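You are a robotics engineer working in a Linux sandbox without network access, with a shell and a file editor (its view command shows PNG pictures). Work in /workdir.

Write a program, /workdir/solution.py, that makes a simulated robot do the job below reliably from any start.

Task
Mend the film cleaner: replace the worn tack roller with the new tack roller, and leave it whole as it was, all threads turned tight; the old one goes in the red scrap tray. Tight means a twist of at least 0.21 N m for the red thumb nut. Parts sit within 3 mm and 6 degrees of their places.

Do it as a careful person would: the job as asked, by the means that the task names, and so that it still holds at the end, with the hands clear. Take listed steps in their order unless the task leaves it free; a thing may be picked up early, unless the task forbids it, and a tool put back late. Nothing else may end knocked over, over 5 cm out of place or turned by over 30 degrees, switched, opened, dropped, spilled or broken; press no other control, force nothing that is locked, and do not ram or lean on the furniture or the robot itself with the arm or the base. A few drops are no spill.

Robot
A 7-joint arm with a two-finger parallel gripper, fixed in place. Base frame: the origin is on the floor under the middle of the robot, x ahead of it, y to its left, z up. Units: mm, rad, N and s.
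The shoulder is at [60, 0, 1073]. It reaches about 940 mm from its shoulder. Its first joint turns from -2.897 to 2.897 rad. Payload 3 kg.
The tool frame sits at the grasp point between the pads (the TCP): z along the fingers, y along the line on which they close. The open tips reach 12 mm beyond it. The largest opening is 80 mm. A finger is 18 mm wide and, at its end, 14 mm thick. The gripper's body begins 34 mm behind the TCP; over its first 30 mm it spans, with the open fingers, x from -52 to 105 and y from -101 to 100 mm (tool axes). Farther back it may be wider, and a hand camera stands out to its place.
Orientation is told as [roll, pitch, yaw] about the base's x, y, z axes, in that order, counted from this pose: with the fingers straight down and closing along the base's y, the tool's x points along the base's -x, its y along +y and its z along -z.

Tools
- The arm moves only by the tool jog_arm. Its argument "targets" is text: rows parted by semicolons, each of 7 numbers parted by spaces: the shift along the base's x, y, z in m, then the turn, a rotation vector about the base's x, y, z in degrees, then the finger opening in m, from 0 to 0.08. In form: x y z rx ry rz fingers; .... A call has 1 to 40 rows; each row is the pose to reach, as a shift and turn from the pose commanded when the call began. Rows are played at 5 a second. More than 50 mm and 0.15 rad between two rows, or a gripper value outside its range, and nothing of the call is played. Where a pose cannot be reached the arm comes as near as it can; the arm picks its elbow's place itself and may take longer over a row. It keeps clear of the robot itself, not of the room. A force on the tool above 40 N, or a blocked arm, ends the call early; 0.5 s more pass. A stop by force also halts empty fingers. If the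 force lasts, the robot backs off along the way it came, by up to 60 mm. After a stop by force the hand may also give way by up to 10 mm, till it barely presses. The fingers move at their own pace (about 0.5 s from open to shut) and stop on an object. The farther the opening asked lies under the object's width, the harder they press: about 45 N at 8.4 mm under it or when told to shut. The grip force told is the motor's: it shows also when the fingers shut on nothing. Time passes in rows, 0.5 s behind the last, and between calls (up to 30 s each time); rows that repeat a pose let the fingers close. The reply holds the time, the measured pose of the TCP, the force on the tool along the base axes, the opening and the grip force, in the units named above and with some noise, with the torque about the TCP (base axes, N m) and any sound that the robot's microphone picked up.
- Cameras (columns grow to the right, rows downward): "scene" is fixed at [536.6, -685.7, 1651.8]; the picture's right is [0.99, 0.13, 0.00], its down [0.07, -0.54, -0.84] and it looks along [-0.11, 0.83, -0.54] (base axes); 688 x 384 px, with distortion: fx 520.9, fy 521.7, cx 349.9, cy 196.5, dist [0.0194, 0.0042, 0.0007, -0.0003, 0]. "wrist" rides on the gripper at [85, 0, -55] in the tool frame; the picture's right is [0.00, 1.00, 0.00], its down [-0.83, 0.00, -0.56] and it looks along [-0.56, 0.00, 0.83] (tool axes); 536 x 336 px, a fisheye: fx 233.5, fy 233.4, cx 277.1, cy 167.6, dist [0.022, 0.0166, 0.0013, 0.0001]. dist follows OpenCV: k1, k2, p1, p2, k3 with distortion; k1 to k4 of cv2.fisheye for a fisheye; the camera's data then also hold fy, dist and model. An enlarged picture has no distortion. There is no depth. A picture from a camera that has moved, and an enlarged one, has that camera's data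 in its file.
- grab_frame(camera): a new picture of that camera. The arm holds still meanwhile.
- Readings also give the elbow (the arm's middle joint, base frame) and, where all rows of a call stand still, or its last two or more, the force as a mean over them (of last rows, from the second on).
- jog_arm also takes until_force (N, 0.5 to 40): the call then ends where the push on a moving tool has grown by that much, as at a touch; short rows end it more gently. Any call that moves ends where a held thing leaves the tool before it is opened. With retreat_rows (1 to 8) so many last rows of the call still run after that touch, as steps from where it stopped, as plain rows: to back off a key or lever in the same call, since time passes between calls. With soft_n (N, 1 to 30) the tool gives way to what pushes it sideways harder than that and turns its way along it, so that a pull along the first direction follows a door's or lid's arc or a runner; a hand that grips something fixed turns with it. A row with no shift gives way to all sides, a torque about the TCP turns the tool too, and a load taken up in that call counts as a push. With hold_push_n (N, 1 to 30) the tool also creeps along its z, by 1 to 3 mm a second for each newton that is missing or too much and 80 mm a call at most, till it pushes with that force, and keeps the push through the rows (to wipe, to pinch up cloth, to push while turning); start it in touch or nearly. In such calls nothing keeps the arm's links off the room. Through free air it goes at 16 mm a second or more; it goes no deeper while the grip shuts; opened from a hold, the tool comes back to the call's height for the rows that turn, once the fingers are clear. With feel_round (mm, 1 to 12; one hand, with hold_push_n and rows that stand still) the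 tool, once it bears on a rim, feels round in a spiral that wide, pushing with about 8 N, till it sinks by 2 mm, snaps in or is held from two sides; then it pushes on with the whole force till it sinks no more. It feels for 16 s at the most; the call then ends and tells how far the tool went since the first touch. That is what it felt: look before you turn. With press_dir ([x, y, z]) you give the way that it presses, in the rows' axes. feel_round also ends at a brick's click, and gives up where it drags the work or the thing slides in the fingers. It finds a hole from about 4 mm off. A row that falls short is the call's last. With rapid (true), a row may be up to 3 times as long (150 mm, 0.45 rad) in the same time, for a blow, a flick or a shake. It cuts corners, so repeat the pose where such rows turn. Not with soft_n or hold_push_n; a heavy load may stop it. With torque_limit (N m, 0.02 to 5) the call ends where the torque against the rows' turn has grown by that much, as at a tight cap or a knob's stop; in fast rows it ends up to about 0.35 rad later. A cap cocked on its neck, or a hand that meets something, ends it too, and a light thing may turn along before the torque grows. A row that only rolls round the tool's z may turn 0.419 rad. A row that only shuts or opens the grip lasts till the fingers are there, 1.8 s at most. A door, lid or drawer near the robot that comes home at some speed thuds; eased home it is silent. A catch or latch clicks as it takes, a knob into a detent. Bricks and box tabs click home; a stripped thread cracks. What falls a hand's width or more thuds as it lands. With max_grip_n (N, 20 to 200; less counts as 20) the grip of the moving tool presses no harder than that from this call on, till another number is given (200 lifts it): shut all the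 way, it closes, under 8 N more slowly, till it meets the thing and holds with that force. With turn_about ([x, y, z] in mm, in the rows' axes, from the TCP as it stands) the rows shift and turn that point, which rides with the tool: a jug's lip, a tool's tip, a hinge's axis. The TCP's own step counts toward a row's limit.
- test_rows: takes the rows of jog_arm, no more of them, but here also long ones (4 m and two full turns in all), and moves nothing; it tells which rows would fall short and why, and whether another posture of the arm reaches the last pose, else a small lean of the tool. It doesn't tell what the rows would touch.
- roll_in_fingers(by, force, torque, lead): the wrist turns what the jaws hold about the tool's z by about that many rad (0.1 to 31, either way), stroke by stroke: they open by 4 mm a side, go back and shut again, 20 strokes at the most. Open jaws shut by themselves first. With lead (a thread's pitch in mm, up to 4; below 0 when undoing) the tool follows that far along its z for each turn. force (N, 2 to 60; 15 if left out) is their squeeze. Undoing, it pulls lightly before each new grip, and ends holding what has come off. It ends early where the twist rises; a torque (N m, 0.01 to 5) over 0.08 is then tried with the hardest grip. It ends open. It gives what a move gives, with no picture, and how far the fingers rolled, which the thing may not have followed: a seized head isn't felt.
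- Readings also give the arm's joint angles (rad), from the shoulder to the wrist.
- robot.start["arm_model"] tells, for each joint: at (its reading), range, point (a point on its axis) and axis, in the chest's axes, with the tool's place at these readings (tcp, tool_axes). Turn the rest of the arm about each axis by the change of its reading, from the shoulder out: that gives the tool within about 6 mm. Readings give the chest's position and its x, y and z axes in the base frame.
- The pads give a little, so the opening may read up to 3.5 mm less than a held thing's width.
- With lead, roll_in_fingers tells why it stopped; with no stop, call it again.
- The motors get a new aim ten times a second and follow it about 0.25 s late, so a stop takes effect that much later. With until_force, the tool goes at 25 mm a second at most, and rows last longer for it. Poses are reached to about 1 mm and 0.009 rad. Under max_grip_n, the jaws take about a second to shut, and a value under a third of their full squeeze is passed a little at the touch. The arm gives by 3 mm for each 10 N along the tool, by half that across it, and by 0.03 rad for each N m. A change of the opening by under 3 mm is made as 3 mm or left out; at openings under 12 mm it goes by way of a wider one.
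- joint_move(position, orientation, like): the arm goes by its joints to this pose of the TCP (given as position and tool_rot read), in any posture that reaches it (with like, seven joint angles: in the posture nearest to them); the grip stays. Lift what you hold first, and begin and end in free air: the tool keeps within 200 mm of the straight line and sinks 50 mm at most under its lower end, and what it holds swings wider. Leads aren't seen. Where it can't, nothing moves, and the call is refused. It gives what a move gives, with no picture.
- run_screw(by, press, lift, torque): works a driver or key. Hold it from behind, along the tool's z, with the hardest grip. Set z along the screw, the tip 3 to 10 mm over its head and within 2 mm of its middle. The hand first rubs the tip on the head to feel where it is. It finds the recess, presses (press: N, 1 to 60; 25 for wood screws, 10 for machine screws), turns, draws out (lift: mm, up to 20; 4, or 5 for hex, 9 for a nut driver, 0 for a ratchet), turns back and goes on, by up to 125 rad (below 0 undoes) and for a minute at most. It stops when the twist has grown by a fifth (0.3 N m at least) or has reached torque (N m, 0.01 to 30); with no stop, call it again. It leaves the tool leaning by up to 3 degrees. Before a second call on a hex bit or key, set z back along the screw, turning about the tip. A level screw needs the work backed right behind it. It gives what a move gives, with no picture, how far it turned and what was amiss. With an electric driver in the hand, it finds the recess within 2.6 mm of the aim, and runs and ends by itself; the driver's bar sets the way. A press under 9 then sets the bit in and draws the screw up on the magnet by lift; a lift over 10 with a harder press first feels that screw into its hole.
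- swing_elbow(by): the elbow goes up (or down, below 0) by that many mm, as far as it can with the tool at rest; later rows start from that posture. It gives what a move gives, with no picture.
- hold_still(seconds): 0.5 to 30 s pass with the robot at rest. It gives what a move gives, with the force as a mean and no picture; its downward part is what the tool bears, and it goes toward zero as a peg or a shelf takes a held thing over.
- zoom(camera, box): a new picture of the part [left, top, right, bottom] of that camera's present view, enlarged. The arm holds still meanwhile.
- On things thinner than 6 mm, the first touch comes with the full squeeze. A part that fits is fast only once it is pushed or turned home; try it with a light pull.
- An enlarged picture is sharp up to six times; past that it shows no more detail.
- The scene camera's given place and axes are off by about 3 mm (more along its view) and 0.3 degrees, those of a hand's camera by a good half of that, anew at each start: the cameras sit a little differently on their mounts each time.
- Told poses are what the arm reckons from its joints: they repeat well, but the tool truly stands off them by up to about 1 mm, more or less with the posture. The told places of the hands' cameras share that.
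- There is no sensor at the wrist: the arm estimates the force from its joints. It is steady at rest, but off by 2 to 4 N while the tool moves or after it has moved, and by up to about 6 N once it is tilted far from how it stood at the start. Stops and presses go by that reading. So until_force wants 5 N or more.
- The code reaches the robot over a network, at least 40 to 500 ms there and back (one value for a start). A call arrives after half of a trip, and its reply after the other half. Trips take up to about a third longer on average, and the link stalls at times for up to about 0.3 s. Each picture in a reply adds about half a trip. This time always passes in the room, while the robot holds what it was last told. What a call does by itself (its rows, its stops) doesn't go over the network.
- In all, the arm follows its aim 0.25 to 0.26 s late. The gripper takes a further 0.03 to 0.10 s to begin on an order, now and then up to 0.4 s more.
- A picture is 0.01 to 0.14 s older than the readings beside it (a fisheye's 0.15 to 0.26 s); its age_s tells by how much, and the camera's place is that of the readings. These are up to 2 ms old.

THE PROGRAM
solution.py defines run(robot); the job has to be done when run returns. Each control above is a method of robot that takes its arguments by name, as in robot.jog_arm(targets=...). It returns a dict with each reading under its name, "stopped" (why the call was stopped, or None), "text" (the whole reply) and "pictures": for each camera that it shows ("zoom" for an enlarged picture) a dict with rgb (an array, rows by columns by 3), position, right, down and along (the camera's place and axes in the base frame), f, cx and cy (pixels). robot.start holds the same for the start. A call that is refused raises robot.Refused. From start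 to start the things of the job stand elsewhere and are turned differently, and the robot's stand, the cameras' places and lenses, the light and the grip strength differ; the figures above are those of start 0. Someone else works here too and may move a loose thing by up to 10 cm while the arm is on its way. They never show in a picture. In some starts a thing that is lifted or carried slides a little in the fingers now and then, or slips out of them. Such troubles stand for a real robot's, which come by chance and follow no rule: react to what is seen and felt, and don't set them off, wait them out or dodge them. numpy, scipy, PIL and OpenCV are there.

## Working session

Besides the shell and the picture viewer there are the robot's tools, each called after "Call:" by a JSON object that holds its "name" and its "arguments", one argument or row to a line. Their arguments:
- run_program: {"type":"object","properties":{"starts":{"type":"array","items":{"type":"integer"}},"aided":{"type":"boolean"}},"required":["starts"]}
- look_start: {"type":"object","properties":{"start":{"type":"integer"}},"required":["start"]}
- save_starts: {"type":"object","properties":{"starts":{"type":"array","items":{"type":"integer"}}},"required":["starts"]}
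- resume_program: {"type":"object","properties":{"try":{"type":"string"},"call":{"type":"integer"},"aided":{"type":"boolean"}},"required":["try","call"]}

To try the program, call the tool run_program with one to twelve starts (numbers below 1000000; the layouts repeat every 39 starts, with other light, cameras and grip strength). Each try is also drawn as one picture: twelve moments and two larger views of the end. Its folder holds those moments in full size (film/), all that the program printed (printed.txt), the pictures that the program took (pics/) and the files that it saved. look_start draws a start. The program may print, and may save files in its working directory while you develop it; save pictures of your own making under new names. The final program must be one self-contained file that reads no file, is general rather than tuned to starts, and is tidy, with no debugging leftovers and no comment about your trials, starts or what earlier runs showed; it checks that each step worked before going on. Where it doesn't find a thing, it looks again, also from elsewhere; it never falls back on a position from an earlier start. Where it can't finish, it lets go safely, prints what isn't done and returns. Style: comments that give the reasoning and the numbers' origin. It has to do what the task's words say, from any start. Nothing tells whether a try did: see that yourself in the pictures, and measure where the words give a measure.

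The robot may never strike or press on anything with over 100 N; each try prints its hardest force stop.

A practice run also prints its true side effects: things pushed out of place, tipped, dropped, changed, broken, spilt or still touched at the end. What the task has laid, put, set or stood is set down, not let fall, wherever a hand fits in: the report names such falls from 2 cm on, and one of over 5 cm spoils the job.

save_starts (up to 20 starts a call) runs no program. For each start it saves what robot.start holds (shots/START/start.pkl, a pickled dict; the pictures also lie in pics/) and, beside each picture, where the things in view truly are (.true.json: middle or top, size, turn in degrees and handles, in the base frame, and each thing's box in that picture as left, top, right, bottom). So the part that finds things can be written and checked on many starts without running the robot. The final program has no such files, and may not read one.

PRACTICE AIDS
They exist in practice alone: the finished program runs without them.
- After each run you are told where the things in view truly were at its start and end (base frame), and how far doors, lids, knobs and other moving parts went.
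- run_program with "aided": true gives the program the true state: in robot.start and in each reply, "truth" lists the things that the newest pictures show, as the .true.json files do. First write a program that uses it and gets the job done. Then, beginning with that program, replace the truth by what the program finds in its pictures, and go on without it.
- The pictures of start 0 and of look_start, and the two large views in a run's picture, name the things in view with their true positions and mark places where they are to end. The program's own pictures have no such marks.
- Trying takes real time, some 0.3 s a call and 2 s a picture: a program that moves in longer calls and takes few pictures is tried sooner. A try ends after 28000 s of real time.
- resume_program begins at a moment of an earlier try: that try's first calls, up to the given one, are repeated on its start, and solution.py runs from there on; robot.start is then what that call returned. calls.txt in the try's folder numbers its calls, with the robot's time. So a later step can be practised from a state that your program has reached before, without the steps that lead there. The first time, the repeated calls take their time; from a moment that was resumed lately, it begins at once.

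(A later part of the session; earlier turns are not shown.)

```bash
cd /workdir; cat src/a_geometry.py src/b_parts.py src/c_vision.py
```

```text
"""Replaces the film cleaner's worn tack roller.

The worn roller lies lowest in two slotted posts, under the white adhesive roll and a bridge
bar that two thumb nuts hold down. So nuts, bar and roll come off and are laid on the table,
the worn roller goes into the tray, and the machine is built up again on the new one.

Everything is placed by fitting the parts' outlines to the hand camera's pictures. Each step
is checked by the jaws' width, the force or a picture, and is started over when it has failed.
"""

import collections
import contextlib
import copy
import itertools

import cv2
import numpy as np
from scipy import ndimage
from scipy.optimize import least_squares
from scipy.spatial import ConvexHull
from scipy.spatial.transform import Rotation

# ======================================================================================
# Poses: 4 x 4 matrices, lengths in mm, angles in rad.
# ======================================================================================

UP = np.array([0.0, 0.0, 1.0])
DEG = np.pi / 180
# The tool's axes at tool_rot = 0, from the robot's description.
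FINGERS_DOWN = np.diag([-1.0, 1.0, -1.0, 1.0])


def shift(x=0.0, y=0.0, z=0.0):
    pose = np.eye(4)
    pose[:3, 3] = x, y, z
    return pose


def turn(x=0.0, y=0.0, z=0.0):
    """The turn given by a rotation vector."""
    pose = np.eye(4)
    pose[:3, :3] = cv2.Rodrigues(np.array([x, y, z], float))[0]
    return pose


def nudge(step):
    """A small change of pose: three shifts, then a rotation vector."""
    return shift(*step[:3]) @ turn(*step[3:])


def inverse(pose):
    return np.linalg.inv(pose)


def moved(pose, points):
    return np.asarray(points, float) @ pose[:3, :3].T + pose[:3, 3]


def place(pose):
    return pose[:3, 3].copy()


def rotvec(pose):
    return Rotation.from_matrix(pose[:3, :3]).as_rotvec()


def heading(pose):
    return np.arctan2(pose[1, 0], pose[0, 0])


def level(point, yaw=0.0):
    return shift(*point) @ turn(z=yaw)


def at_height(pose, z):
    return shift(z=z - pose[2, 3]) @ pose


def raised(pose, by):
    return shift(z=by) @ pose


def tilt(pose):
    """The angle between a pose's z and straight up."""
    return np.arccos(np.clip(pose[2, 2], -1, 1))


def unit(vectors):
    return vectors / np.maximum(np.linalg.norm(vectors, axis=-1, keepdims=True), 1e-9)


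def box_distance(points, low, high):
    """Distance from points to a box along the axes; below 0 inside it."""
    out = np.maximum(np.asarray(low) - points, points - np.asarray(high))
    return np.linalg.norm(np.maximum(out, 0), axis=-1) + np.minimum(out.max(axis=-1), 0)


def box_between(eye, points, low, high):
    """Which of the points the box hides from the eye (the slab test)."""
    way = points - eye
    way = np.where(np.abs(way) < 1e-9, 1e-9, way)
    a, b = (np.asarray(low) - eye) / way, (np.asarray(high) - eye) / way
    enter, leave = np.minimum(a, b).max(axis=-1), np.maximum(a, b).min(axis=-1)
    return (enter < leave) & (enter < 1) & (leave > 0)


# ======================================================================================
# The parts. Sizes are measured from pictures of them. A part's frame lies in its middle,
# x along its length, z up.
# ======================================================================================


class Solid:
    """A convex piece of a part, with the hue that sets it off. A hole is a flat disc.

    `cover` is a box inside it: what lies behind that is hidden for sure.
    """

    def __init__(self, corners, hue, hole=False):
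        self.corners, self.hue, self.hole = corners, hue, hole
        self.middle = (corners.min(axis=0) + corners.max(axis=0)) / 2
        self.cover = corners.min(axis=0) + 1.2, corners.max(axis=0) - 1.2

    def shifted(self, *step):
        return Solid(self.corners + step, self.hue, self.hole)


def slab(half, rounding):
    """Corners of a box whose edges are rounded."""
    signs = np.array(list(itertools.product((-1, 1), repeat=3)))
    arc = unit(np.array(list(itertools.product((0, 1), repeat=3))[1:], float))
    return (signs[:, None] * (np.subtract(half, rounding) + rounding * arc)).reshape(-1, 3)


def lathe(*rings):
    """Corners of a round body about z, from pairs of radius and height."""
    a = np.linspace(0, 2 * np.pi, 48, endpoint=False)
    return np.vstack([np.c_[r * np.cos(a), r * np.sin(a), np.full(48, z)] for r, z in rings])


def basin(*rims):
    """Corners of a tray, from each rim's half length, half width, corner radius and height."""
    rings = [(lathe((r, z)), (x - r, y - r, 0)) for x, y, r, z in rims]
    return np.vstack([ring + np.sign(ring + 1e-6) * half for ring, half in rings])


class Part:
    """A loose thing: its looks, and where it was last known to be (base frame).

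    `marks` are its patches of colour seen from above, as colour, x, half length and half
    width. `width` is what the jaws read on it.
    """

    def __init__(self, name, kind, half, width, solids, marks):
        self.name, self.kind, self.half, self.width = name, kind, np.array(half, float), width
        self.solids, self.marks = solids, marks
        self.pose = None
        self.seat = None  # its place in the machine, while it is there
        self.lost_at = None  # where it slipped from the fingers

    def looks(self, pose):
        """The solids that show at a pose: a nut's boss does only when the nut has tumbled."""
        return [NUT_HEAD, NUT_BOSS] if self.kind == "nut" and tilt(pose) > 30 * DEG else self.solids

    def bottom(self, pose):
        """The height of its lowest point at a pose."""
        solids = [NUT_HEAD, NUT_BOSS] if self.kind == "nut" else self.solids
        return min(moved(pose, solid.corners)[:, 2].min() for solid in solids)


def roller(name, colour, hue, block_hue="dark"):
    """A drum of 34 mm between two black bearing blocks of 36 x 36 x 12 mm."""
    drum = Solid(lathe((16.3, -74.8), (17, -74.1), (17, 74.1), (16.3, 74.8))[:, ::-1], hue)
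    # The gaps at the drum's ends are as black as the blocks: no edge of a block shows there.
    drum.cover = (-79, -15.8, -15.8), (79, 15.8, 15.8)
    block = Solid(slab((6, 18, 18), 1.6), block_hue)
    return Part(name, "roller", (91, 18, 18), 33.5, [drum, block.shifted(-83, 0, 0), block.shifted(83, 0, 0)],
                [(colour, 0, 65, 13), ("dark", -84, 6, 15), ("dark", 84, 6, 15)])


# A nut's red head has 12 lobes of mean radius 14.65 mm. The brass boss lies under it.
NUT_HEAD = Solid(lathe((13.25, -2.9), (14.65, -1.5), (14.65, 7.1), (13.25, 8.5)), "red")
NUT_BOSS = Solid(lathe((9, -8.5), (9, -2.9)), "yellow")


def thumb_nut(name):
    hole = Solid(lathe((4.1, 8.5)), "any", True)
    return Part(name, "nut", (15, 15, 8.5), 29.2, [NUT_HEAD, hole], [("red", 0, 11, 11)])


def nut_on_table(lean):
    """A nut's pose over a point of the table when it leans toward x: 0 upright, pi upside down."""
    pose = turn(y=lean)
    return raised(pose, -thumb_nut("").bottom(pose))


def bridge_bar():
    hole = Solid(lathe((5.1, 6)), "yellow", True)
    return Part("bridge bar", "bar", (130, 20, 6), 39.8,
                [Solid(slab((130, 20, 6), 1.1), "yellow"), hole.shifted(-STUD, 0, 0), hole.shifted(STUD, 0, 0)],
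                [("yellow", 0, 128, 18)])


def scrap_tray():
    shell = Solid(basin((111, 51, 8, -15), (115, 55, 10, 13), (115, 55, 10, 15)), "red")
    return Part("scrap tray", "tray", (115, 55, 15), None, [shell], [("red", 0, 112, 52)])


# The machine's frame lies on the table under the middle of the rollers, x along them and y
# away from the robot. Heights of the parts' middles when they are in place:
TACK_SEAT, ROLL_SEAT, BAR_SEAT, NUT_SEAT = 61.0, 97.0, 121.8, 136.5
STUD, STUD_TOP, POST_TOP = 112.0, 140.0, 115.5
THREAD_PITCH, THREAD_LENGTH = 1.25, 7.0  # the studs are M8; a nut runs 7 mm on them
# The top of the whole machine, by which it is found.
MACHINE_TOP = [bridge_bar().solids[0].shifted(0, 0, BAR_SEAT)] + [
    solid.shifted(x, 0, NUT_SEAT) for x in (-STUD, STUD) for solid in thumb_nut("").solids]
# Base with its lugs, feed plates, the posts with the rollers and the bar, and the two nuts.
MACHINE_BOXES = [((-137, -77, 0), (137, 77, 26)), ((-155, -12, 0), (155, 12, 12)),
                 ((-77, -82, 0), (77, 82, 47)), ((-131, -33, 0), (131, 33, 129)),
                 ((-128, -16, 0), (-96, 16, 146)), ((96, -16, 0), (128, 16, 146))]


# ======================================================================================
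# Seeing
# ======================================================================================

# The hand camera's told seat on the tool; the program measures how far it is off.
MOUNT = np.array([[0, -0.8269, -0.5624, 85], [1, 0, 0, 0], [0, -0.5624, 0.8269, -55], [0, 0, 0, 1.0]])
# Mixes of red, green and blue that are higher on a part than beside it. They are linear,
# so blur does not shift an edge. Red is weighted to be 0 on the yellow bar.
HUES = {"red": (1, -1.3, 0), "not red": (-1, 1.3, 0), "yellow": (0, 1, -1), "blue": (-1, 0, 1),
        "dark": (-0.5, -0.5, -0.5)}


class View:
    """A picture, its camera's pose, and boxes (pose, low, high) that hide things in it."""

    def __init__(self, picture, pose=None, screens=()):
        self.picture, self.pose, self.screens = picture, pose, list(screens)
        if pose is None:
            self.pose = shift(*picture["position"])
            self.pose[:3, :3] = np.array([picture[name] for name in ("right", "down", "along")]).T
        # The palest third of a picture is table, walls and robot: that is taken for white.
        rgb = picture["rgb"].astype(np.float32)
        pale = rgb.min(axis=-1)
        self.colour = rgb / (np.median(rgb[pale >= np.percentile(pale, 70)], axis=0) + 1)

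    def project(self, points):
        """Pixels of points, by OpenCV's lens models; -1 where they are not in the picture."""
        p = self.picture
        x, y, z = np.moveaxis(moved(inverse(self.pose), points), -1, 0)
        if p["model"] == "fisheye":
            across = np.hypot(x, y) + 1e-9
            angle = np.arctan2(across, z)
            scale = angle * np.polyval([*p["dist"][::-1], 1], angle ** 2) / across
            x, y, good = x * scale, y * scale, angle < 62 * DEG  # farther out it is black
        else:
            x, y = x / np.maximum(z, 1), y / np.maximum(z, 1)
            k1, k2, p1, p2, k3 = p["dist"]
            r2 = np.minimum(x * x + y * y, 2)
            scale, good = np.polyval([k3, k2, k1, 1], r2), (z > 1) & (r2 < 2)
            x, y = (x * scale + 2 * p1 * x * y + p2 * (r2 + 2 * x * x),
                    y * scale + 2 * p2 * x * y + p1 * (r2 + 2 * y * y))
        # cx and cy count from a pixel's corner, OpenCV counts from its middle.
        pixels = np.stack([p["f"] * x + p["cx"], p["fy"] * y + p["cy"]], axis=-1) - 0.5
        good &= ((pixels >= 0) & (pixels <= np.subtract(self.colour.shape[1::-1], 1))).all(axis=-1)
        return np.where(good[..., None], pixels, -1).astype(np.float32)

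    def rays(self, pixels):
        """The directions (base frame) in which pixels look."""
        p = self.picture
        lens = np.array([[p["f"], 0, p["cx"]], [0, p["fy"], p["cy"]], [0, 0, 1]])
        undistort = cv2.fisheye.undistortPoints if p["model"] == "fisheye" else cv2.undistortPoints
        flat = undistort(pixels[:, None] + 0.5, lens, np.array(p["dist"], float))[:, 0]
        return unit(np.c_[flat, np.ones(len(flat))] @ self.pose[:3, :3].T)

    def sample(self, grid):
        """Colours at a grid of points, and which of the points are in plain sight."""
        pixels = self.project(grid)
        seen = pixels[..., 0] >= 0
        for pose, low, high in self.screens:
            back = inverse(pose)
            seen[seen] = ~box_between(moved(back, place(self.pose)), moved(back, grid[seen]), low, high)
        return cv2.remap(self.colour, pixels, None, cv2.INTER_LINEAR), seen

    def behind(self, screens):
        """The same view with more things in the way."""
        view = copy.copy(self)
        view.screens = self.screens + list(screens)
        return view


def outline(solid, eye, count=72):
    """Points on a solid's outline as seen from the eye, with the ways along it and outward."""
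    middle = solid.middle
    rays = unit(solid.corners - eye)
    ahead = unit(rays[np.argmax(solid.corners[:, 0])] + rays[np.argmin(solid.corners[:, 0])] + unit(middle - eye))
    flat = rays @ np.linalg.svd(ahead[None])[2][1:].T / np.maximum(rays @ ahead, 0.02)[:, None]
    ring = solid.corners[ConvexHull(flat, qhull_options="QJ").vertices]
    sides = np.roll(ring, -1, axis=0) - ring
    # Long sides get fewer points than their due, so that a part's short ends have their say.
    lengths = np.linalg.norm(sides, axis=1)
    lengths = np.minimum(lengths, np.sqrt(40 * lengths))
    ends = np.cumsum(lengths)
    at = (np.arange(count) + 0.5) / count * ends[-1]
    i = np.searchsorted(ends, at)
    points = ring[i] + sides[i] * (1 - (ends[i] - at) / lengths[i])[:, None]
    outward = unit(np.cross(sides[i], points - eye))
    outward *= np.sign(np.sum(outward * (points - middle), axis=1))[:, None]
    return points, unit(sides[i]), outward


def find_edges(view, solids, pose, reach):
    """Looks for each solid's outline up to `reach` mm (3 px at least) beside where it should be.

    Gives for each solid: how many outline points are in sight, those at which an edge was
    found, the normals of the planes through the camera in which these edges lie, and the
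    width of a pixel there.
    """
    eye = moved(inverse(pose), place(view.pose))
    steps = np.linspace(-1, 1, 41)
    found = []
    for solid in solids:
        points, along, outward = outline(solid, eye)
        pixel = np.linalg.norm(points - eye, axis=1) / view.picture["f"]
        span = np.maximum(reach, 3 * pixel)
        lines = points[:, None] + outward[:, None] * np.outer(span, steps)[..., None]
        colour, seen = view.sample(moved(pose, lines))
        clear = seen[:, 12:29].all(axis=1)
        for other in solids:
            if other is not solid and not other.hole:
                clear &= ~box_between(eye, points, *other.cover)
        clear &= clear.mean() > 0.2  # scraps of a mostly hidden outline only catch wrong edges
        # The slope is smoothed over about a pixel and scaled to the height of the step.
        blur = max(1.0, 16 * np.median(pixel / span))
        slope = ndimage.gaussian_filter1d(colour, blur, axis=1, order=1, mode="nearest") * blur * 2.5
        if solid.hue == "any":
            fall = np.linalg.norm(slope, axis=-1)
        else:
            fall = slope @ HUES[solid.hue] * (1 if solid.hole else -1)
        fall *= ndimage.minimum_filter1d(seen, 2 * int(2 * blur) + 1, axis=1)
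        before, here, after = fall[:, :-2], fall[:, 1:-1], fall[:, 2:]
        peaks = here * (here >= np.maximum(before, after)) * (np.minimum(before, after) > 0)
        best = np.arange(len(points)), np.argmax(np.minimum(peaks, 0.3) * np.exp(-steps[1:-1] ** 2), axis=1)
        good = clear & (peaks[best] > 0.035)  # above the grain
        between = (before - after)[best] / np.minimum(before - 2 * here + after, -1e-9)[best] / 2
        offset = span * (steps[1:-1][best[1]] + between / 20)
        normals = unit(np.cross(along, points + outward * offset[:, None] - eye))
        normals = normals @ (inverse(view.pose) @ pose)[:3, :3].T
        found.append((clear.sum(), points[good], normals[good], pixel[good]))
    return found


# What a fit gives: the pose, the share of the outline that was found (for the worst solid, and
# for all solids and holes together), and the correction to the camera's seat.
Match = collections.namedtuple("Match", "pose share overall fix")


def fit(views, solids, pose, spread, reaches=(8, 4, 2, 1.2), mount_spread=(0,) * 6):
    """Moves a part's pose until its outline lies on the edges in the pictures.

    `spread` tells how far each of the six freedoms (the part's axes) may be off; with
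    `mount_spread` the camera's seat on the hand is fitted too.
    """
    spread = np.r_[spread, mount_spread]
    free = spread > 0

    def state(values):
        step = np.zeros(12)
        step[free] = values * spread[free]
        return pose @ nudge(step[:6]), nudge(step[6:])

    def misses(values, edges):
        """Distances from the edges, in units of their noise: 0.2 mm and a third of a pixel."""
        part, fix = state(values)
        to_cameras = [inverse(view.pose @ fix) @ part for view in views]
        return [[np.sum(moved(to_camera, points) * normals, axis=1) / np.hypot(0.2, 0.35 * pixel)
                 for _, points, normals, pixel in found] for to_camera, found in zip(to_cameras, edges)]

    def residuals(values, edges, scale):
        """Far misses count less (Cauchy). Neighbouring points err alike, so the spread counts thrice."""
        miss = np.concatenate([*itertools.chain(*misses(values, edges))]) / scale
        return np.r_[np.sign(miss) * scale * np.sqrt(np.log1p(miss ** 2)), np.sqrt(3) * values]

    values = np.zeros(free.sum())
    for reach in reaches:
        part, fix = state(values)
        edges = []
        for view in map(copy.copy, views):
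            view.pose = view.pose @ fix
            edges.append(find_edges(view, solids, part, reach))
        values = least_squares(residuals, values, args=(edges, reach), method="lm", max_nfev=150).x
    hits = np.sum([[np.sum(np.abs(miss) < 3) for miss in row] for row in misses(values, edges)], axis=0)
    tried = np.sum([[entry[0] for entry in found] for found in edges], axis=0)
    shares = [hit / n for hit, n, solid in zip(hits, tried, solids) if n and not solid.hole]
    part, fix = state(values)
    return Match(part, min(shares, default=0.0), hits.sum() / max(tried.sum(), 1), fix)


def best_match(matches, good):
    """The first match with a good share, or else the best one. Later ones are not worked out."""
    best = Match(None, 0.0, 0.0, None)
    for match in matches:
        if match.share > best.share:
            best = match
        if best.share > good:
            break
    return best


def ramp(value, none, full):
    return np.clip((value - none) / (full - none), 0, 1)


def colour_maps(colour):
    """How much each pixel is of each colour, from 0 to 1. Shares of the sum are proof against shade."""
    r, g, b = np.moveaxis(colour, -1, 0)
    total = r + g + b + 0.1
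    maps = {"red": ramp((r - np.maximum(g, b)) / total, 0.12, 0.22),
            "yellow": ramp((np.minimum(r, g) - b) / total, 0.14, 0.22),
            "blue": ramp((b - r) / total, 0.2, 0.32)}
    # The light is uneven, so dark and white are what stands out within 17 pixels or cells.
    plain, window = 1 - np.maximum.reduce(list(maps.values())), np.ones((17, 17), np.uint8)
    maps["dark"] = plain * ramp(total / cv2.morphologyEx(total, cv2.MORPH_CLOSE, window), 0.85, 0.6)
    maps["white"] = plain * ramp(total / cv2.morphologyEx(total, cv2.MORPH_OPEN, window), 1.1, 1.3)
    # The worn roller is as grey as the table, but has brown and blue patches.
    tint = (b - r) / total
    patches = cv2.blur(np.abs(tint - cv2.medianBlur(tint, 5)), (5, 5))
    maps["mottled"] = cv2.erode(plain, window[:3, :3]) * ramp(patches, 0.003, 0.009)
    return maps


def find_machine(view, shoulder):
    """The machine's pose from one picture, or None.

    Each yellow patch is tried as the bar, whose length gives its distance. The bars drawn on
    the instruction card are small, so they come out far beyond the arm's reach.
    """
    yellow = (colour_maps(view.colour)["yellow"] > 0.5).astype(np.uint8)
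    _, labels, stats, _ = cv2.connectedComponentsWithStats(yellow)
    best, best_share = None, 0.5
    for label in 1 + np.argsort(-stats[1:, cv2.CC_STAT_AREA])[:8]:
        rays = view.rays(np.argwhere(labels == label)[:, ::-1])
        if len(rays) < 40 or rays[:, 2].max() > -0.1:
            continue
        flat = rays / -rays[:, 2:]
        way = np.linalg.svd(flat - flat.mean(axis=0), full_matrices=False)[2][0]
        first, last = np.percentile(flat @ way, (1, 99))
        middle = flat.mean(axis=0) + way * ((first + last) / 2 - flat.mean(axis=0) @ way)
        middle = place(view.pose) + middle * 250 / (last - first)
        if np.linalg.norm(middle - shoulder) > 1100:
            continue
        way *= np.sign(np.cross(way, middle - shoulder)[2])
        guess = level(middle - UP * BAR_SEAT, np.arctan2(way[1], way[0]))
        match = fit([view], MACHINE_TOP, guess, (60, 60, 60, 0, 0, 0.1), (14, 10, 6, 3, 2))
        if match.share > best_share:
            best, best_share = match.pose, match.share
    return best


CELL = 3.0  # of all maps of the table


def cells(middle, half):
    spans = (np.arange(m - h, m + h, CELL) for m, h in zip(middle, half))
    return np.stack(np.meshgrid(*spans, indexing="ij"), axis=-1)


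class TopView:
    """Pictures laid onto a level plane of the machine's frame. The table's colour is made 1."""

    def __init__(self, views, frame, grid, height):
        self.frame, self.grid, self.height = frame, grid, height
        points = moved(frame, np.dstack([grid, np.full(grid.shape[:2], height)]))
        self.colours, weights = [], []
        for view in views:
            colour, seen = view.sample(points)
            # Steep sight counts most: there things hide the least of the table.
            weight = seen * unit(place(view.pose) - points)[..., 2] ** 8
            # Each picture has its own exposure. Most of the grey under the camera is table.
            grey = (weight > 0.1 * weight.max()) & (np.ptp(colour, axis=-1) < 0.25 * colour.mean(axis=-1))
            self.colours.append(colour / (np.median(colour[grey], axis=0) if grey.any() else 1))
            weights.append(weight)
        self.seen = np.sum(weights, axis=0) > 1e-5
        self.weights = (weights / (np.sum(weights, axis=0) + 1e-12)).astype(np.float32)

    def bare(self):
        """How much each cell shows the table's own colour, shaded or not, and no edge."""
        votes = 0
        for colour, weight in zip(self.colours, self.weights):
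            ratio = np.log(cv2.GaussianBlur(colour, (0, 0), 1) + 0.02)
            light = ratio.mean(axis=-1)
            even = (np.ptp(ratio, axis=-1) < 0.13) & (np.hypot(*np.gradient(light)) < 0.03)
            votes = votes + weight * (even & (light > -0.5) & (light < 0.3))
        return votes

    def candidates(self, part, allowed):
        """Poses in the allowed cells at which the part's marks stand out, the best first."""
        blend = np.einsum("vxy,vxyc->xyc", self.weights, self.colours)
        maps = colour_maps(np.where(self.seen[..., None], blend, 1).astype(np.float32))
        # A part that is half hidden rather goes on out of sight than over bare table.
        # Blur makes the score peak where a mark lies in the middle of its patch.
        maps = {name: cv2.GaussianBlur(np.where(self.seen, values, 0.25), (0, 0), 1.5) for name, values in maps.items()}
        count = int((np.hypot(*part.half[:2]) + 25) / CELL)
        x, y = np.mgrid[-count:count + 1, -count:count + 1] * CELL
        yaws = [0.0] if part.kind == "nut" else np.arange(0, 180, 5) * DEG
        scores = []
        for yaw in yaws:
            along, across, marks = x * np.cos(yaw) + y * np.sin(yaw), y * np.cos(yaw) - x * np.sin(yaw), []
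            for colour, at, length, width in part.marks:
                out = np.maximum(np.abs(along - at) - length, np.abs(across) - width)
                inside, around = out <= 0, (out > 10) & (out < 22)
                kernel = inside / inside.sum() - around / around.sum()
                marks.append(cv2.filter2D(maps[colour], -1, kernel, borderType=cv2.BORDER_CONSTANT))
            scores.append((np.min(marks, axis=0) + np.mean(marks, axis=0)) / 2)
        score, which = np.max(scores, axis=0) * allowed, np.argmax(scores, axis=0)
        for _ in range(4):
            cell = np.unravel_index(np.argmax(score), score.shape)
            if score[cell] < 0.25:
                return
            yield self.frame @ level((*self.grid[cell], self.height), yaws[which[cell]])
            score[np.linalg.norm(self.grid - self.grid[cell], axis=-1) < 25] = 0
```

```bash
cd /workdir; cat src/d_arm.py src/e_plan.py
```

```text
# ======================================================================================
# The arm
# ======================================================================================


class Mishap(Exception):
    """A step did not work out."""


def hand_boxes(gap):
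    """The hand as boxes in the tool frame: the four of the fingers first. From the robot's
    description and from pictures of it."""
    y = gap / 2
    return [((-9, y, -6), (9, y + 15, 12)), ((-9, -y - 15, -6), (9, -y, 12)),
            ((-11, y + 3, -37), (11, y + 26, -9)), ((-11, -y - 26, -37), (11, -y - 3, -9)),
            ((-20, -101, -113), (20, 101, -34)),  # body
            ((-52, -17, -85), (-29, 17, -46)),  # the box on its back
            ((76, -13, -86), (110, 13, -50)), ((45, -9, -135), (90, 9, -86)),  # the camera and its strut
            ((-50, -90, -250), (50, 60, -113))]  # flange, wrist and its knob


def surface(boxes, spacing=8.0):
    """Points on the faces of boxes."""
    points = []
    for low, high in boxes:
        spans = (np.linspace(a, b, int(np.ceil((b - a) / spacing)) + 1) for a, b in zip(low, high))
        grid = np.stack(np.meshgrid(*spans), axis=-1).reshape(-1, 3)
        points.append(grid[box_distance(grid, low, high) > -1e-6])
    return np.vstack(points)


def tool_at(point, yaw, pitch=0.0):
    """The hand above a point, its camera toward `yaw`. A pitch lifts the camera's side."""
    return level(point, yaw + np.pi) @ FINGERS_DOWN @ turn(y=pitch)


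class Arm:
    def __init__(self, robot):
        self.robot = robot
        start = robot.start
        self.shoulder = start["chest position"] + np.dot(start["arm_model"]["point"][0], start["chest axes"])
        self.mount = MOUNT
        self.opening = 80.0  # the one asked for
        self.held = None  # the part in the jaws
        self.grasp = None  # its pose in the tool frame
        self.note(start)

    def note(self, reply):
        self.reply = reply
        self.pose = shift(*reply["position"])
        self.pose[:3, :3] = Rotation.from_euler("xyz", reply["tool_rot"]).as_matrix() @ FINGERS_DOWN[:3, :3]
        self.gap = reply["finger_gap"]
        return reply

    def bearing(self, point):
        return np.arctan2(*(point - self.shoulder)[1::-1])

    def inward(self, pose):
        """The level direction from a pose toward the robot."""
        return unit((self.shoulder - place(pose)) * (1, 1, 0))

    def split(self, pose):
        """An orientation as the fingers' lean from straight down, the yaw, and the wrist's twist.

        The last joint turns 164 degrees each way from a yaw 45 degrees left of the arm's
        bearing; the yaw is counted on from there, so no move runs through the joint's end.
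        """
        axis = np.cross(UP, -pose[:3, 2])
        lean = unit(axis) * np.arctan2(np.linalg.norm(axis), -pose[2, 2])
        middle = self.bearing(place(pose)) + 45 * DEG
        # With the elbow swung out the hand turns even farther; the joint's reading tells which way.
        as_now = np.allclose(pose[:3, :3], self.pose[:3, :3], atol=0.15)
        about = -45 * DEG - self.reply["joint angles"][6] if as_now else 0.0
        twist = (heading(turn(*-lean) @ pose @ FINGERS_DOWN) - middle - about + np.pi) % (2 * np.pi) - np.pi + about
        return lean, middle + twist, twist

    def wrist(self, pose):
        """By the arm's model the wrist lies 207 mm behind the TCP and 88 mm toward the shoulder."""
        flange = place(pose) - 207 * pose[:3, 2]
        return flange - 88 * unit(np.cross(pose[:3, 2], np.cross(flange - self.shoulder, pose[:3, 2])))

    def reaches(self, pose):
        """The model lets the wrist be 212 to 719 mm from the shoulder."""
        return 230 < np.linalg.norm(self.wrist(pose) - self.shoulder) < 709

    def twist(self, pose):
        """How far the last joint is from the middle of its range."""
        return abs(self.split(pose)[2])

    def raise_elbow(self):
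        """The arm eases its last joint by swinging the elbow out, and may leave it there."""
        if abs(self.reply["joint angles"][2]) > 0.7 and self.twist(self.pose) < 120 * DEG:
            with contextlib.suppress(self.robot.Refused):
                self.note(self.robot.swing_elbow(by=100))
            self.feel_hold()

    def line(self, start, end, step=30.0):
        """Rows from one pose to another, starting and ending gently."""
        (lean0, yaw0, _), (lean1, yaw1, _) = self.split(start), self.split(end)
        way = place(end) - place(start)
        count = max(np.linalg.norm(way) / step, (np.linalg.norm(lean1 - lean0) + abs(yaw1 - yaw0)) / 0.14)
        count = int(count * np.pi / 2) + 1
        shares = (1 - np.cos(np.pi * np.arange(1, count + 1) / count)) / 2
        return [shift(*(place(start) + way * s)) @ turn(*(lean0 + (lean1 - lean0) * s))
                @ turn(z=yaw0 + (yaw1 - yaw0) * s) @ FINGERS_DOWN for s in shares]

    def play(self, poses, **options):
        """Plays rows, counted from the measured pose. Gives why they were stopped, or None."""
        start = self.pose
        for first in range(0, len(poses), 40):
            rows = [(*(place(pose) - place(start)) / 1000, *rotvec(pose @ inverse(start)) / DEG, self.opening / 1000)
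                    for pose in poses[first:first + 40]]
            targets = "; ".join(" ".join(f"{value:.6f}" for value in row) for row in rows)
            stopped = self.note(self.robot.jog_arm(targets=targets, **options))["stopped"]
            self.feel_hold()
            if stopped:
                return stopped
            start = poses[:first + 40][-1]
        return None

    def feel_hold(self):
        """The pads give up to 3.5 mm; jaws that are closer than that have lost the part."""
        if self.held and self.gap < self.held.width - 5:
            part, self.held = self.held, None
            part.lost_at = self.pose @ self.grasp
            raise Mishap(f"the {part.name} is not in the fingers")

    def go(self, *targets, step=30.0):
        """Straight lines through free air. Where it is stopped, the arm goes three rows back."""
        rows = []
        for target in targets:
            rows += self.line(rows[-1] if rows else self.pose, target, step)
        if self.play(rows):
            reached = np.argmin([np.linalg.norm(place(row) - place(self.pose)) for row in rows])
            self.play(self.line(self.pose, rows[max(reached - 3, 0)]))
            raise Mishap("the arm met something on its way")
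        if "out of reach" in self.reply["text"] and np.linalg.norm(place(self.pose) - place(targets[-1])) > 8:
            raise Mishap("the arm does not reach the place")

    def creep(self, way, step, force, sway=(0.0, 0.0), frame=np.eye(4)):
        """Moves in short rows until the push has grown by `force`; tells whether it has.

        With `sway` the hand swings that far along the frame's x and y meanwhile, slowly and
        out of step, so that a part that is a little off comes to its opening by and by.
        """
        count = int(np.ceil(np.linalg.norm(way) / step)) or 1
        rows = []
        for k in range(1, count + 1):
            swing = np.multiply(sway, np.sin(2 * np.pi * k / np.array([14, 10]))) * min(1, (count - k) / 3)
            rows.append(shift(*(np.multiply(way, k / count) + frame[:3, :2] @ swing)) @ self.pose)
        return self.play(rows, until_force=force) is not None

    def settle(self, target, points=((0, 0, 0),), within=0.3):
        """Trims the pose until points of the tool frame stand over their places.

        The joints stick a little and then jump, so only about half of each error is taken.
        """
        for _ in range(10):
            miss = np.linalg.norm((moved(self.pose, points) - moved(target, points))[:, :2], axis=1).max()
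            if miss < within:
                break
            error = inverse(self.pose) @ target
            self.play([self.pose @ nudge(0.55 * np.r_[place(error), rotvec(error)])] * 2)
        if miss > 3:
            raise Mishap("the arm does not come to the place")

    def fingers(self, opening):
        self.opening = min(opening, 80.0)
        self.play([self.pose] * 4)

    def roll(self, **how):
        reply = self.note(self.robot.roll_in_fingers(**how))
        self.opening = min(self.gap, 80.0)
        return reply

    def look(self):
        """A picture from the hand. It is up to 0.26 s old, so the arm first comes to rest.

        The camera's pose is reckoned from the tool's reading: then what is seen is in the
        arm's own coordinates, and the error of the arm's reckoning drops out.
        """
        self.note(self.robot.hold_still(seconds=0.5))
        self.feel_hold()
        picture = self.robot.grab_frame(camera="wrist")["pictures"]["wrist"]
        margin = np.array([4, 0, 2])
        screens = [(self.pose, low - margin, high + margin) for low, high in hand_boxes(self.gap + 1)[:5]]
        return View(picture, self.pose @ self.mount, screens)

    def look_from_afar(self):
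        return View(self.robot.grab_frame(camera="scene")["pictures"]["scene"])


# ======================================================================================
# Planning: where the hand has room, how to grip, where to lay things and how to get there
# ======================================================================================

OPEN_BY = 22.0  # the jaws come down this much wider than the part
LET_GO_BY = 10.0  # and open this much to leave it
SPECK = 60.0  # an obstacle that is guessed to be lower than this may be only a shadow


def grip(x, z, pitch=0.0, roll=0.0):
    """The tool's pose in a part's frame, its camera toward the part's +x."""
    return turn(x=roll * DEG) @ tool_at((x, 0, z), 0.0, pitch * DEG)


# The grips with which the parts go into the machine; the fingertips stay 2.5 mm over the table.
# Bar: 30 mm off its middle, the camera looks straight down through a hole. Roller: pitched,
# the camera clears post and stud while the roller is in the lower seat, and sees a block.
WORK_GRIPS = {"nut": grip(0, 6), "bar": grip(30, 8.5), "roller": grip(3, 0, 13)}


# Near the table the hand can pitch only so far before its camera or its back touches.
PITCH_RANGE = -28, 45


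def grips(part, rolls=(0, -8, 8, -15, 15, -20, 20)):
    """All grips on a part with their costs, the work grip first. The others are for tight or
    far places; 86 mm from its middle a roller is held by a block, so square to that."""
    if part.kind == "roller":
        others = [(20 + abs(x) / 2 + 4 * max(abs(x) - 50, 0) + abs(pitch - 13) / 2 + abs(roll),
                   grip(x, min(abs(roll) / 2, 7.5), pitch, roll))
                  for x in (3, -25, 25, -50, 50, -63, 63, -86, 86) for pitch in (13, 0, 25, -12, 36, -24, 45)
                  for roll in (rolls if abs(x) < 75 else (0,))]
    elif part.kind == "bar":
        others = [(20 + abs(x) / 2 + abs(pitch), grip(x, 8.5 + abs(pitch) / 10, pitch))
                  for x in (0, -30, 30) for pitch in (0, 15, -15, 30)]
    else:
        others = nut_grips(tilt(part.pose))
    body = surface(hand_boxes(0)[4:7])
    others = [(cost, pose) for cost, pose in others if box_distance(moved(pose, body), -part.half, part.half).min() > 3]
    return [(0.0, WORK_GRIPS[part.kind])] + sorted(others, key=lambda entry: entry[0])


def nut_grips(lean):
    """Grips on the head of a nut that leans so far. Those nearest to its axis cost least: the
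    hand can then pitch the other way and leave the nut some 70 degrees more upright."""
    others = []
    for side, pitch in itertools.product((1, -1), (*PITCH_RANGE, -15, 0, 15, 30)):
        lying = nut_on_table(side * lean)
        x, _, z = moved(lying, NUT_HEAD.middle)
        hold = inverse(lying) @ grip(x, max(z + 5, 16.5), pitch)
        others.append((20 + abs(pitch_of(hold)) / DEG, hold))
    return others


def pitch_of(hold):
    return np.arctan2(hold[0, 2], -hold[2, 2])


def likenesses(part, pose):
    """The poses that look the same as this one."""
    return [pose @ turn(z=yaw * DEG) for yaw in range(0, 360, 30 if part.kind == "nut" else 180)]


class Bench:
    """A map of the table in the machine's frame."""

    def __init__(self, arm, frame, parts):
        self.arm, self.frame, self.parts = arm, frame, parts
        self.grid = cells((0, 0), (660, 420))
        self.points = np.dstack([self.grid, np.zeros(self.grid.shape[:2])])
        self.clutter = np.zeros(self.grid.shape[:2])  # heights of what is neither machine nor part
        self.open_table = np.ones(self.grid.shape[:2], bool)
        self.floor = ~self.open_table

    def machine_screens(self):
        return [(self.frame, low, high) for low, high in MACHINE_BOXES]

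    def loose(self, but=None):
        return [part for part in self.parts
                if part.pose is not None and part.seat is None and part not in (but, self.arm.held)]

    def learn(self, views):
        """Whatever is not bare table, machine or a known part is taken for an obstacle."""
        screens = self.machine_screens() + [(part.pose, -part.half - 3, part.half + 3) for part in self.loose()]
        top = TopView([view.behind(screens) for view in views], self.frame, self.grid, 0.0)
        # Specks and scratches are smaller than 15 x 15 mm.
        spots, _ = ndimage.label(top.bare() <= 0.5)
        bare = ((spots == 0) | (np.bincount(spots.ravel())[spots] < 25)) & top.seen
        stretches, _ = ndimage.label(ndimage.binary_opening(bare, iterations=3))
        table = stretches == 1 + np.argmax(np.bincount(stretches.ravel(), minlength=2)[1:])
        # The machine stands square to the table; before the front edge there is only floor.
        edge = np.median(np.argmax(table[table.any(axis=1)], axis=1))
        self.floor[:, :int(edge)] = True
        self.open_table = table & ~self.floor
        # Fringes narrower than 15 mm are shade. An obstacle's height is not seen: it is taken
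        # to rise as steeply as the instruction card does, up to the card's 270 mm.
        other = ndimage.binary_opening(top.seen & ~bare & ~self.floor, iterations=2)
        self.clutter = other * np.minimum(270, 15 + 2.5 * CELL * ndimage.distance_transform_edt(other))
        self.clutter[(self.terrain(20, doubt=300) > 0) & (self.clutter < SPECK)] = 0
        # A wall looks much like the table. The job needs no more than 600 mm to each side.
        self.clutter[np.abs(self.grid[..., 0]) > 600] = 500
        self.open_table &= np.abs(self.grid[..., 0]) < 520

    def taken(self, part):
        """The cells in which a part is not looked for, because other things there may look like it.

        A red key, a corner of the tray or a drawing on the card may look like a nut.
        """
        taken = self.floor | (self.clutter > 0)
        if part.kind == "nut":
            taken |= ndimage.distance_transform_edt(~self.open_table) * CELL > 40
        for other in self.loose(part):
            if other.kind == part.kind or (part.kind, other.kind) == ("nut", "tray"):
                taken |= self.distance(other, other.pose) < 5
        return taken

    def distance(self, part, pose):
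        """Each cell's distance from what a part covers of the table; below 0 under it."""
        flat = moved(inverse(level(place(pose), heading(pose))) @ self.frame, self.points)[..., :2]
        return box_distance(flat, -part.half[:2], part.half[:2])

    def terrain(self, margin, but=None, doubt=0):
        """Heights over the table of everything on it, widened by a margin. The heights that
        are only guessed are lowered by `doubt`."""
        heights = np.maximum(self.clutter - doubt, 0)
        for low, high in MACHINE_BOXES:
            heights = np.maximum(heights, high[2] * (box_distance(self.grid, low[:2], high[:2]) <= 0))
        for part in self.loose(but):
            distance = self.distance(part, part.pose)
            top = moved(inverse(self.frame) @ part.pose, surface([(-part.half, part.half)], 300))[:, 2].max()
            # The tray's walls take up its outer 4 mm; its floor lies 26 mm under the rim.
            hollow = 26 * (distance < -4) * (part.kind == "tray")
            heights = np.maximum(heights, (top - hollow) * (distance <= 0))
        size = 2 * int(round(margin / CELL)) + 1
        return cv2.dilate(heights, cv2.getStructuringElement(cv2.MORPH_ELLIPSE, (size, size)))

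    def lookup(self, values, points):
        """A map's values at points of the machine's frame."""
        index = np.round((points[..., :2] - self.grid[0, 0]) / CELL).astype(int)
        return values[tuple(np.moveaxis(index.clip(0, np.subtract(values.shape, 1)), -1, 0))]

    def headroom(self, terrain, pose, points):
        """How high the worst of a body's points stays over the terrain, at one pose or at many."""
        points = np.c_[points, np.ones(len(points))] @ np.swapaxes(inverse(self.frame) @ pose, -1, -2)
        return (points[..., 2] - self.lookup(terrain, points)).min(axis=-1)

    def room_test(self, part, opening, margin, doubt=0, least=1.0):
        """A test of tool poses at a part: within reach, and with room for the hand and for the
        wrist, a ball some 100 mm thick that comes low when the hand leans back."""
        arm, hand = self.arm, surface(hand_boxes(opening))
        terrain, wide = self.terrain(margin, part, doubt), self.terrain(30, part, doubt)
        return lambda tool: (arm.reaches(tool) and arm.twist(tool) < 150 * DEG
                             and self.headroom(terrain, tool, hand) > least
                             and self.headroom(wide, shift(*arm.wrist(tool)), [(0, 0, 0)]) > 40)

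    def plan_pick(self, part, wanted):
        """The wanted or else the cheapest way to grip a part where it lies: its pose, the grip
        and the opening; or None.

        If room is short, the jaws open less, and then what may be only a shadow is left out;
        the hand comes down feeling its way anyhow.
        """
        for wider, margin, doubt in ((OPEN_BY, 6, 0), (LET_GO_BY, 3, 0), (LET_GO_BY, 3, SPECK)):
            fits = self.room_test(part, part.width + wider, margin, doubt)
            for _, hold in [(0.0, wanted)] + grips(part):
                poses = [pose for pose in likenesses(part, part.pose) if fits(pose @ hold)]
                if poses:
                    return min(poses, key=lambda pose: self.arm.twist(pose @ hold)), hold, part.width + wider
        return None

    def plan_drag(self, part):
        """How to slide a part to where it can be gripped: the shut fingers' first pose and the way.

        Their tips press on its top, with 10 N for being 3 mm too deep. Upright, the pads hold
        on it better than it does on the table. Short ways toward the robot come first. A bar
        that stands on its edge is tipped flat by this.
        """
        flat = level(place(at_height(part.pose, self.frame[2, 3] + part.half[2])), heading(part.pose))
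        top = at_height(flat, 2 * part.pose[2, 3] - self.frame[2, 3] + 9)
        tools = [top @ tool_at((end * (part.half[0] - 15), 0, 0), yaw * DEG) @ shift(x=aside)
                 for aside in (0, 7, -7) for end in (0, -0.8, 0.8)
                 for yaw in (90, -90, 60, -60, 120, -120, 30, -30, 150, -150, 0, 180)]
        holds = [same @ hold for same in likenesses(part, flat if part.kind == "bar" else part.pose)
                 for _, hold in grips(part)]
        shifts = [shift(*moved(turn(z=aside * DEG), self.arm.inward(top) * far))
                  for far in (25, 45, 70, 100, 140) for aside in (0, -30, 30, -60, 60, -90, 90, -135, 135, 180)]
        for doubt in (0, SPECK, 300):
            blocked = (self.terrain(3, part, doubt) > 0) | self.floor
            fits = self.room_test(part, part.width + LET_GO_BY, 6, min(doubt, SPECK))
            ways = [way for way in shifts if not blocked[self.distance(part, way @ part.pose) < 5].any()
                    and any(fits(way @ hold) for hold in holds)]
            fits = self.room_test(part, 0, 3, doubt)
            for tool, way in itertools.product(filter(fits, tools), ways):
                if fits(way @ tool):
                    return tool, way
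        raise Mishap(f"the hand has no room at the {part.name}")

    def plan_parking(self, part, hold, next_hold):
        """A bare place near the part where it can be laid with one grip and taken with the next."""
        lying = upright = shift(z=part.half[2])
        if part.kind == "nut":
            lying = nut_on_table(pitch_of(hold) - np.clip(pitch_of(hold), *np.multiply(PITCH_RANGE, DEG)))
        edge = ndimage.distance_transform_edt(self.open_table) * CELL
        near = np.full(edge.shape, np.inf)
        for other in self.loose(part):
            near = np.minimum(near, self.distance(other, other.pose))
        # Things lie 30 mm apart at least, for the fingers; more room, also from edges, is better.
        price = np.where((edge < 12) | (near < 30), np.inf, 4 * np.maximum(0, 45 - edge) + 2 * np.maximum(0, 70 - near))
        # Close to the robot the arm is cramped; far out, a part that is moved gets out of reach.
        away = np.linalg.norm(self.grid - moved(inverse(self.frame), self.arm.shoulder)[:2], axis=-1)
        price += 2 * np.maximum(0, 350 - away) + np.maximum(0, away - 700)
        here = moved(inverse(self.frame), place(self.arm.pose))
        spots = self.points[::5, ::5].reshape(-1, 3)
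        spots = spots[np.isfinite(self.lookup(price, spots)) & (spots[:, 1] < 60)]
        footprint = surface([(-part.half * (1, 1, 0), part.half * (1, 1, 0))], 12)
        options, twist_now, turning = [], self.arm.split(self.arm.pose)[2], part.kind == "nut"
        for yaw in (0, 180, 90, -90, 45, -45, 135, -135):
            under = spots[:, None] + moved(turn(z=yaw * DEG), footprint)
            costs = self.lookup(price, under).max(axis=1) + np.linalg.norm((spots - here)[:, :2], axis=1) / 3
            # Turning the wrist is slow, and all that while the part would hang high over the table.
            twist = self.arm.split(self.frame @ turn(z=yaw * DEG) @ lying @ hold)[2]
            costs += 30 * (yaw % 180 != 0) + 60 * max(abs(twist), 1) + 100 * turning * abs(twist - twist_now)
            options += [(cost, yaw, *spot[:2]) for cost, spot in zip(costs, spots) if cost < np.inf]
        fits = self.room_test(part, part.width + OPEN_BY, 12, least=-3)
        for _, yaw, x, y in sorted(options):
            spot = self.frame @ level((x, y, 0), yaw * DEG)
            if fits(spot @ lying @ hold) and any(fits(same @ next_hold) for same in likenesses(part, spot @ upright)):
                return spot @ lying
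        raise Mishap(f"there is no free place for the {part.name}")

    def plan_scrapping(self, part, tray, holds):
        """The cheapest pose for a roller in the tray, and the grip that brings it there.

        Inside, the tray is 220 x 100 mm, with its floor 11 mm under its middle. A roller that
        is rolled a little lands on its blocks' edges and settles when it is let go. Where the
        hand does not fit all the way down, up to 12 mm may be missing, at a high cost.
        """
        prices, poses, corners = [], [], surface([(-part.half, part.half)], 300)
        for x, y, skew, roll, yaw in itertools.product((0, -8, 8, -14, 14), (0, -9, 9, -18, 18), (0, -7, 7, -14, 14),
                                                       range(-30, 31, 6), (0, 180)):
            pose = level((x, y, 0), (yaw + skew) * DEG) @ turn(x=roll * DEG)
            if np.all(np.abs(moved(pose, corners)[:, :2]) < (106, 45)):
                prices.append(abs(x) + abs(y) / 3 + abs(skew) + 2 * abs(roll))
                poses.append(tray.pose @ raised(pose, -11 - moved(pose, corners)[:, 2].min()))
        arm, hand, options = self.arm, surface(hand_boxes(part.width + LET_GO_BY), 12), []
        for doubt, risk in ((0, 0), (SPECK, 200), (300, 300)):
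            terrain = self.terrain(3, part, doubt)
            for price, hold in holds:
                if options and price + risk > min(options)[0]:
                    break
                missing = np.maximum(-2 - self.headroom(terrain, np.array(poses) @ hold, hand), 0)
                costs = risk + price + np.array(prices) + 15 * missing
                for k in np.argsort(costs):
                    pose = raised(poses[k], missing[k])
                    if missing[k] < 12 and arm.reaches(pose @ hold) and arm.twist(pose @ hold) < 155 * DEG:
                        options.append((costs[k], len(options), pose, hold))
                        break
        if not options:
            raise Mishap("the hand has no room at the tray")
        return min(options)[2:]

    def route(self, target):
        """Poses that lead to a target in free air: up, across and down.

        It goes across as low as leaves 20 mm of room, so that a part that slips does not fall
        far. Where that is high or out of reach, it goes round by a way nearer to the robot.
        """
        arm, start = self.arm, self.arm.pose
        body = surface(hand_boxes(max(arm.gap, arm.opening)), 12)
        if arm.held:
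            body = np.vstack([body, moved(arm.grasp, surface([(-arm.held.half, arm.held.half)], 12))])
        terrain, best = self.terrain(18), None

        def rows(corners):
            return corners[:1] + [row for a, b in zip(corners, corners[1:]) for row in arm.line(a, b, 20)]

        for pull in (0, 100, 200):
            inward = [shift(*(pull * arm.inward(pose))) @ pose for pose in (start, target)]
            corners = [start, *inward, target] if pull else [start, target]
            height = 20 - min(self.headroom(terrain, row, body) for row in rows([at_height(c, 0) for c in corners]))
            corners = [at_height(corner, max(min(height, self.frame[2, 3] + 400), corner[2, 3])) for corner in corners]
            cost = height + pull / 4 + 1000 * np.mean([not arm.reaches(row) for row in rows(corners)])
            if best is None or cost < best[0]:
                best = cost, corners + [target]
        return best[1]
```

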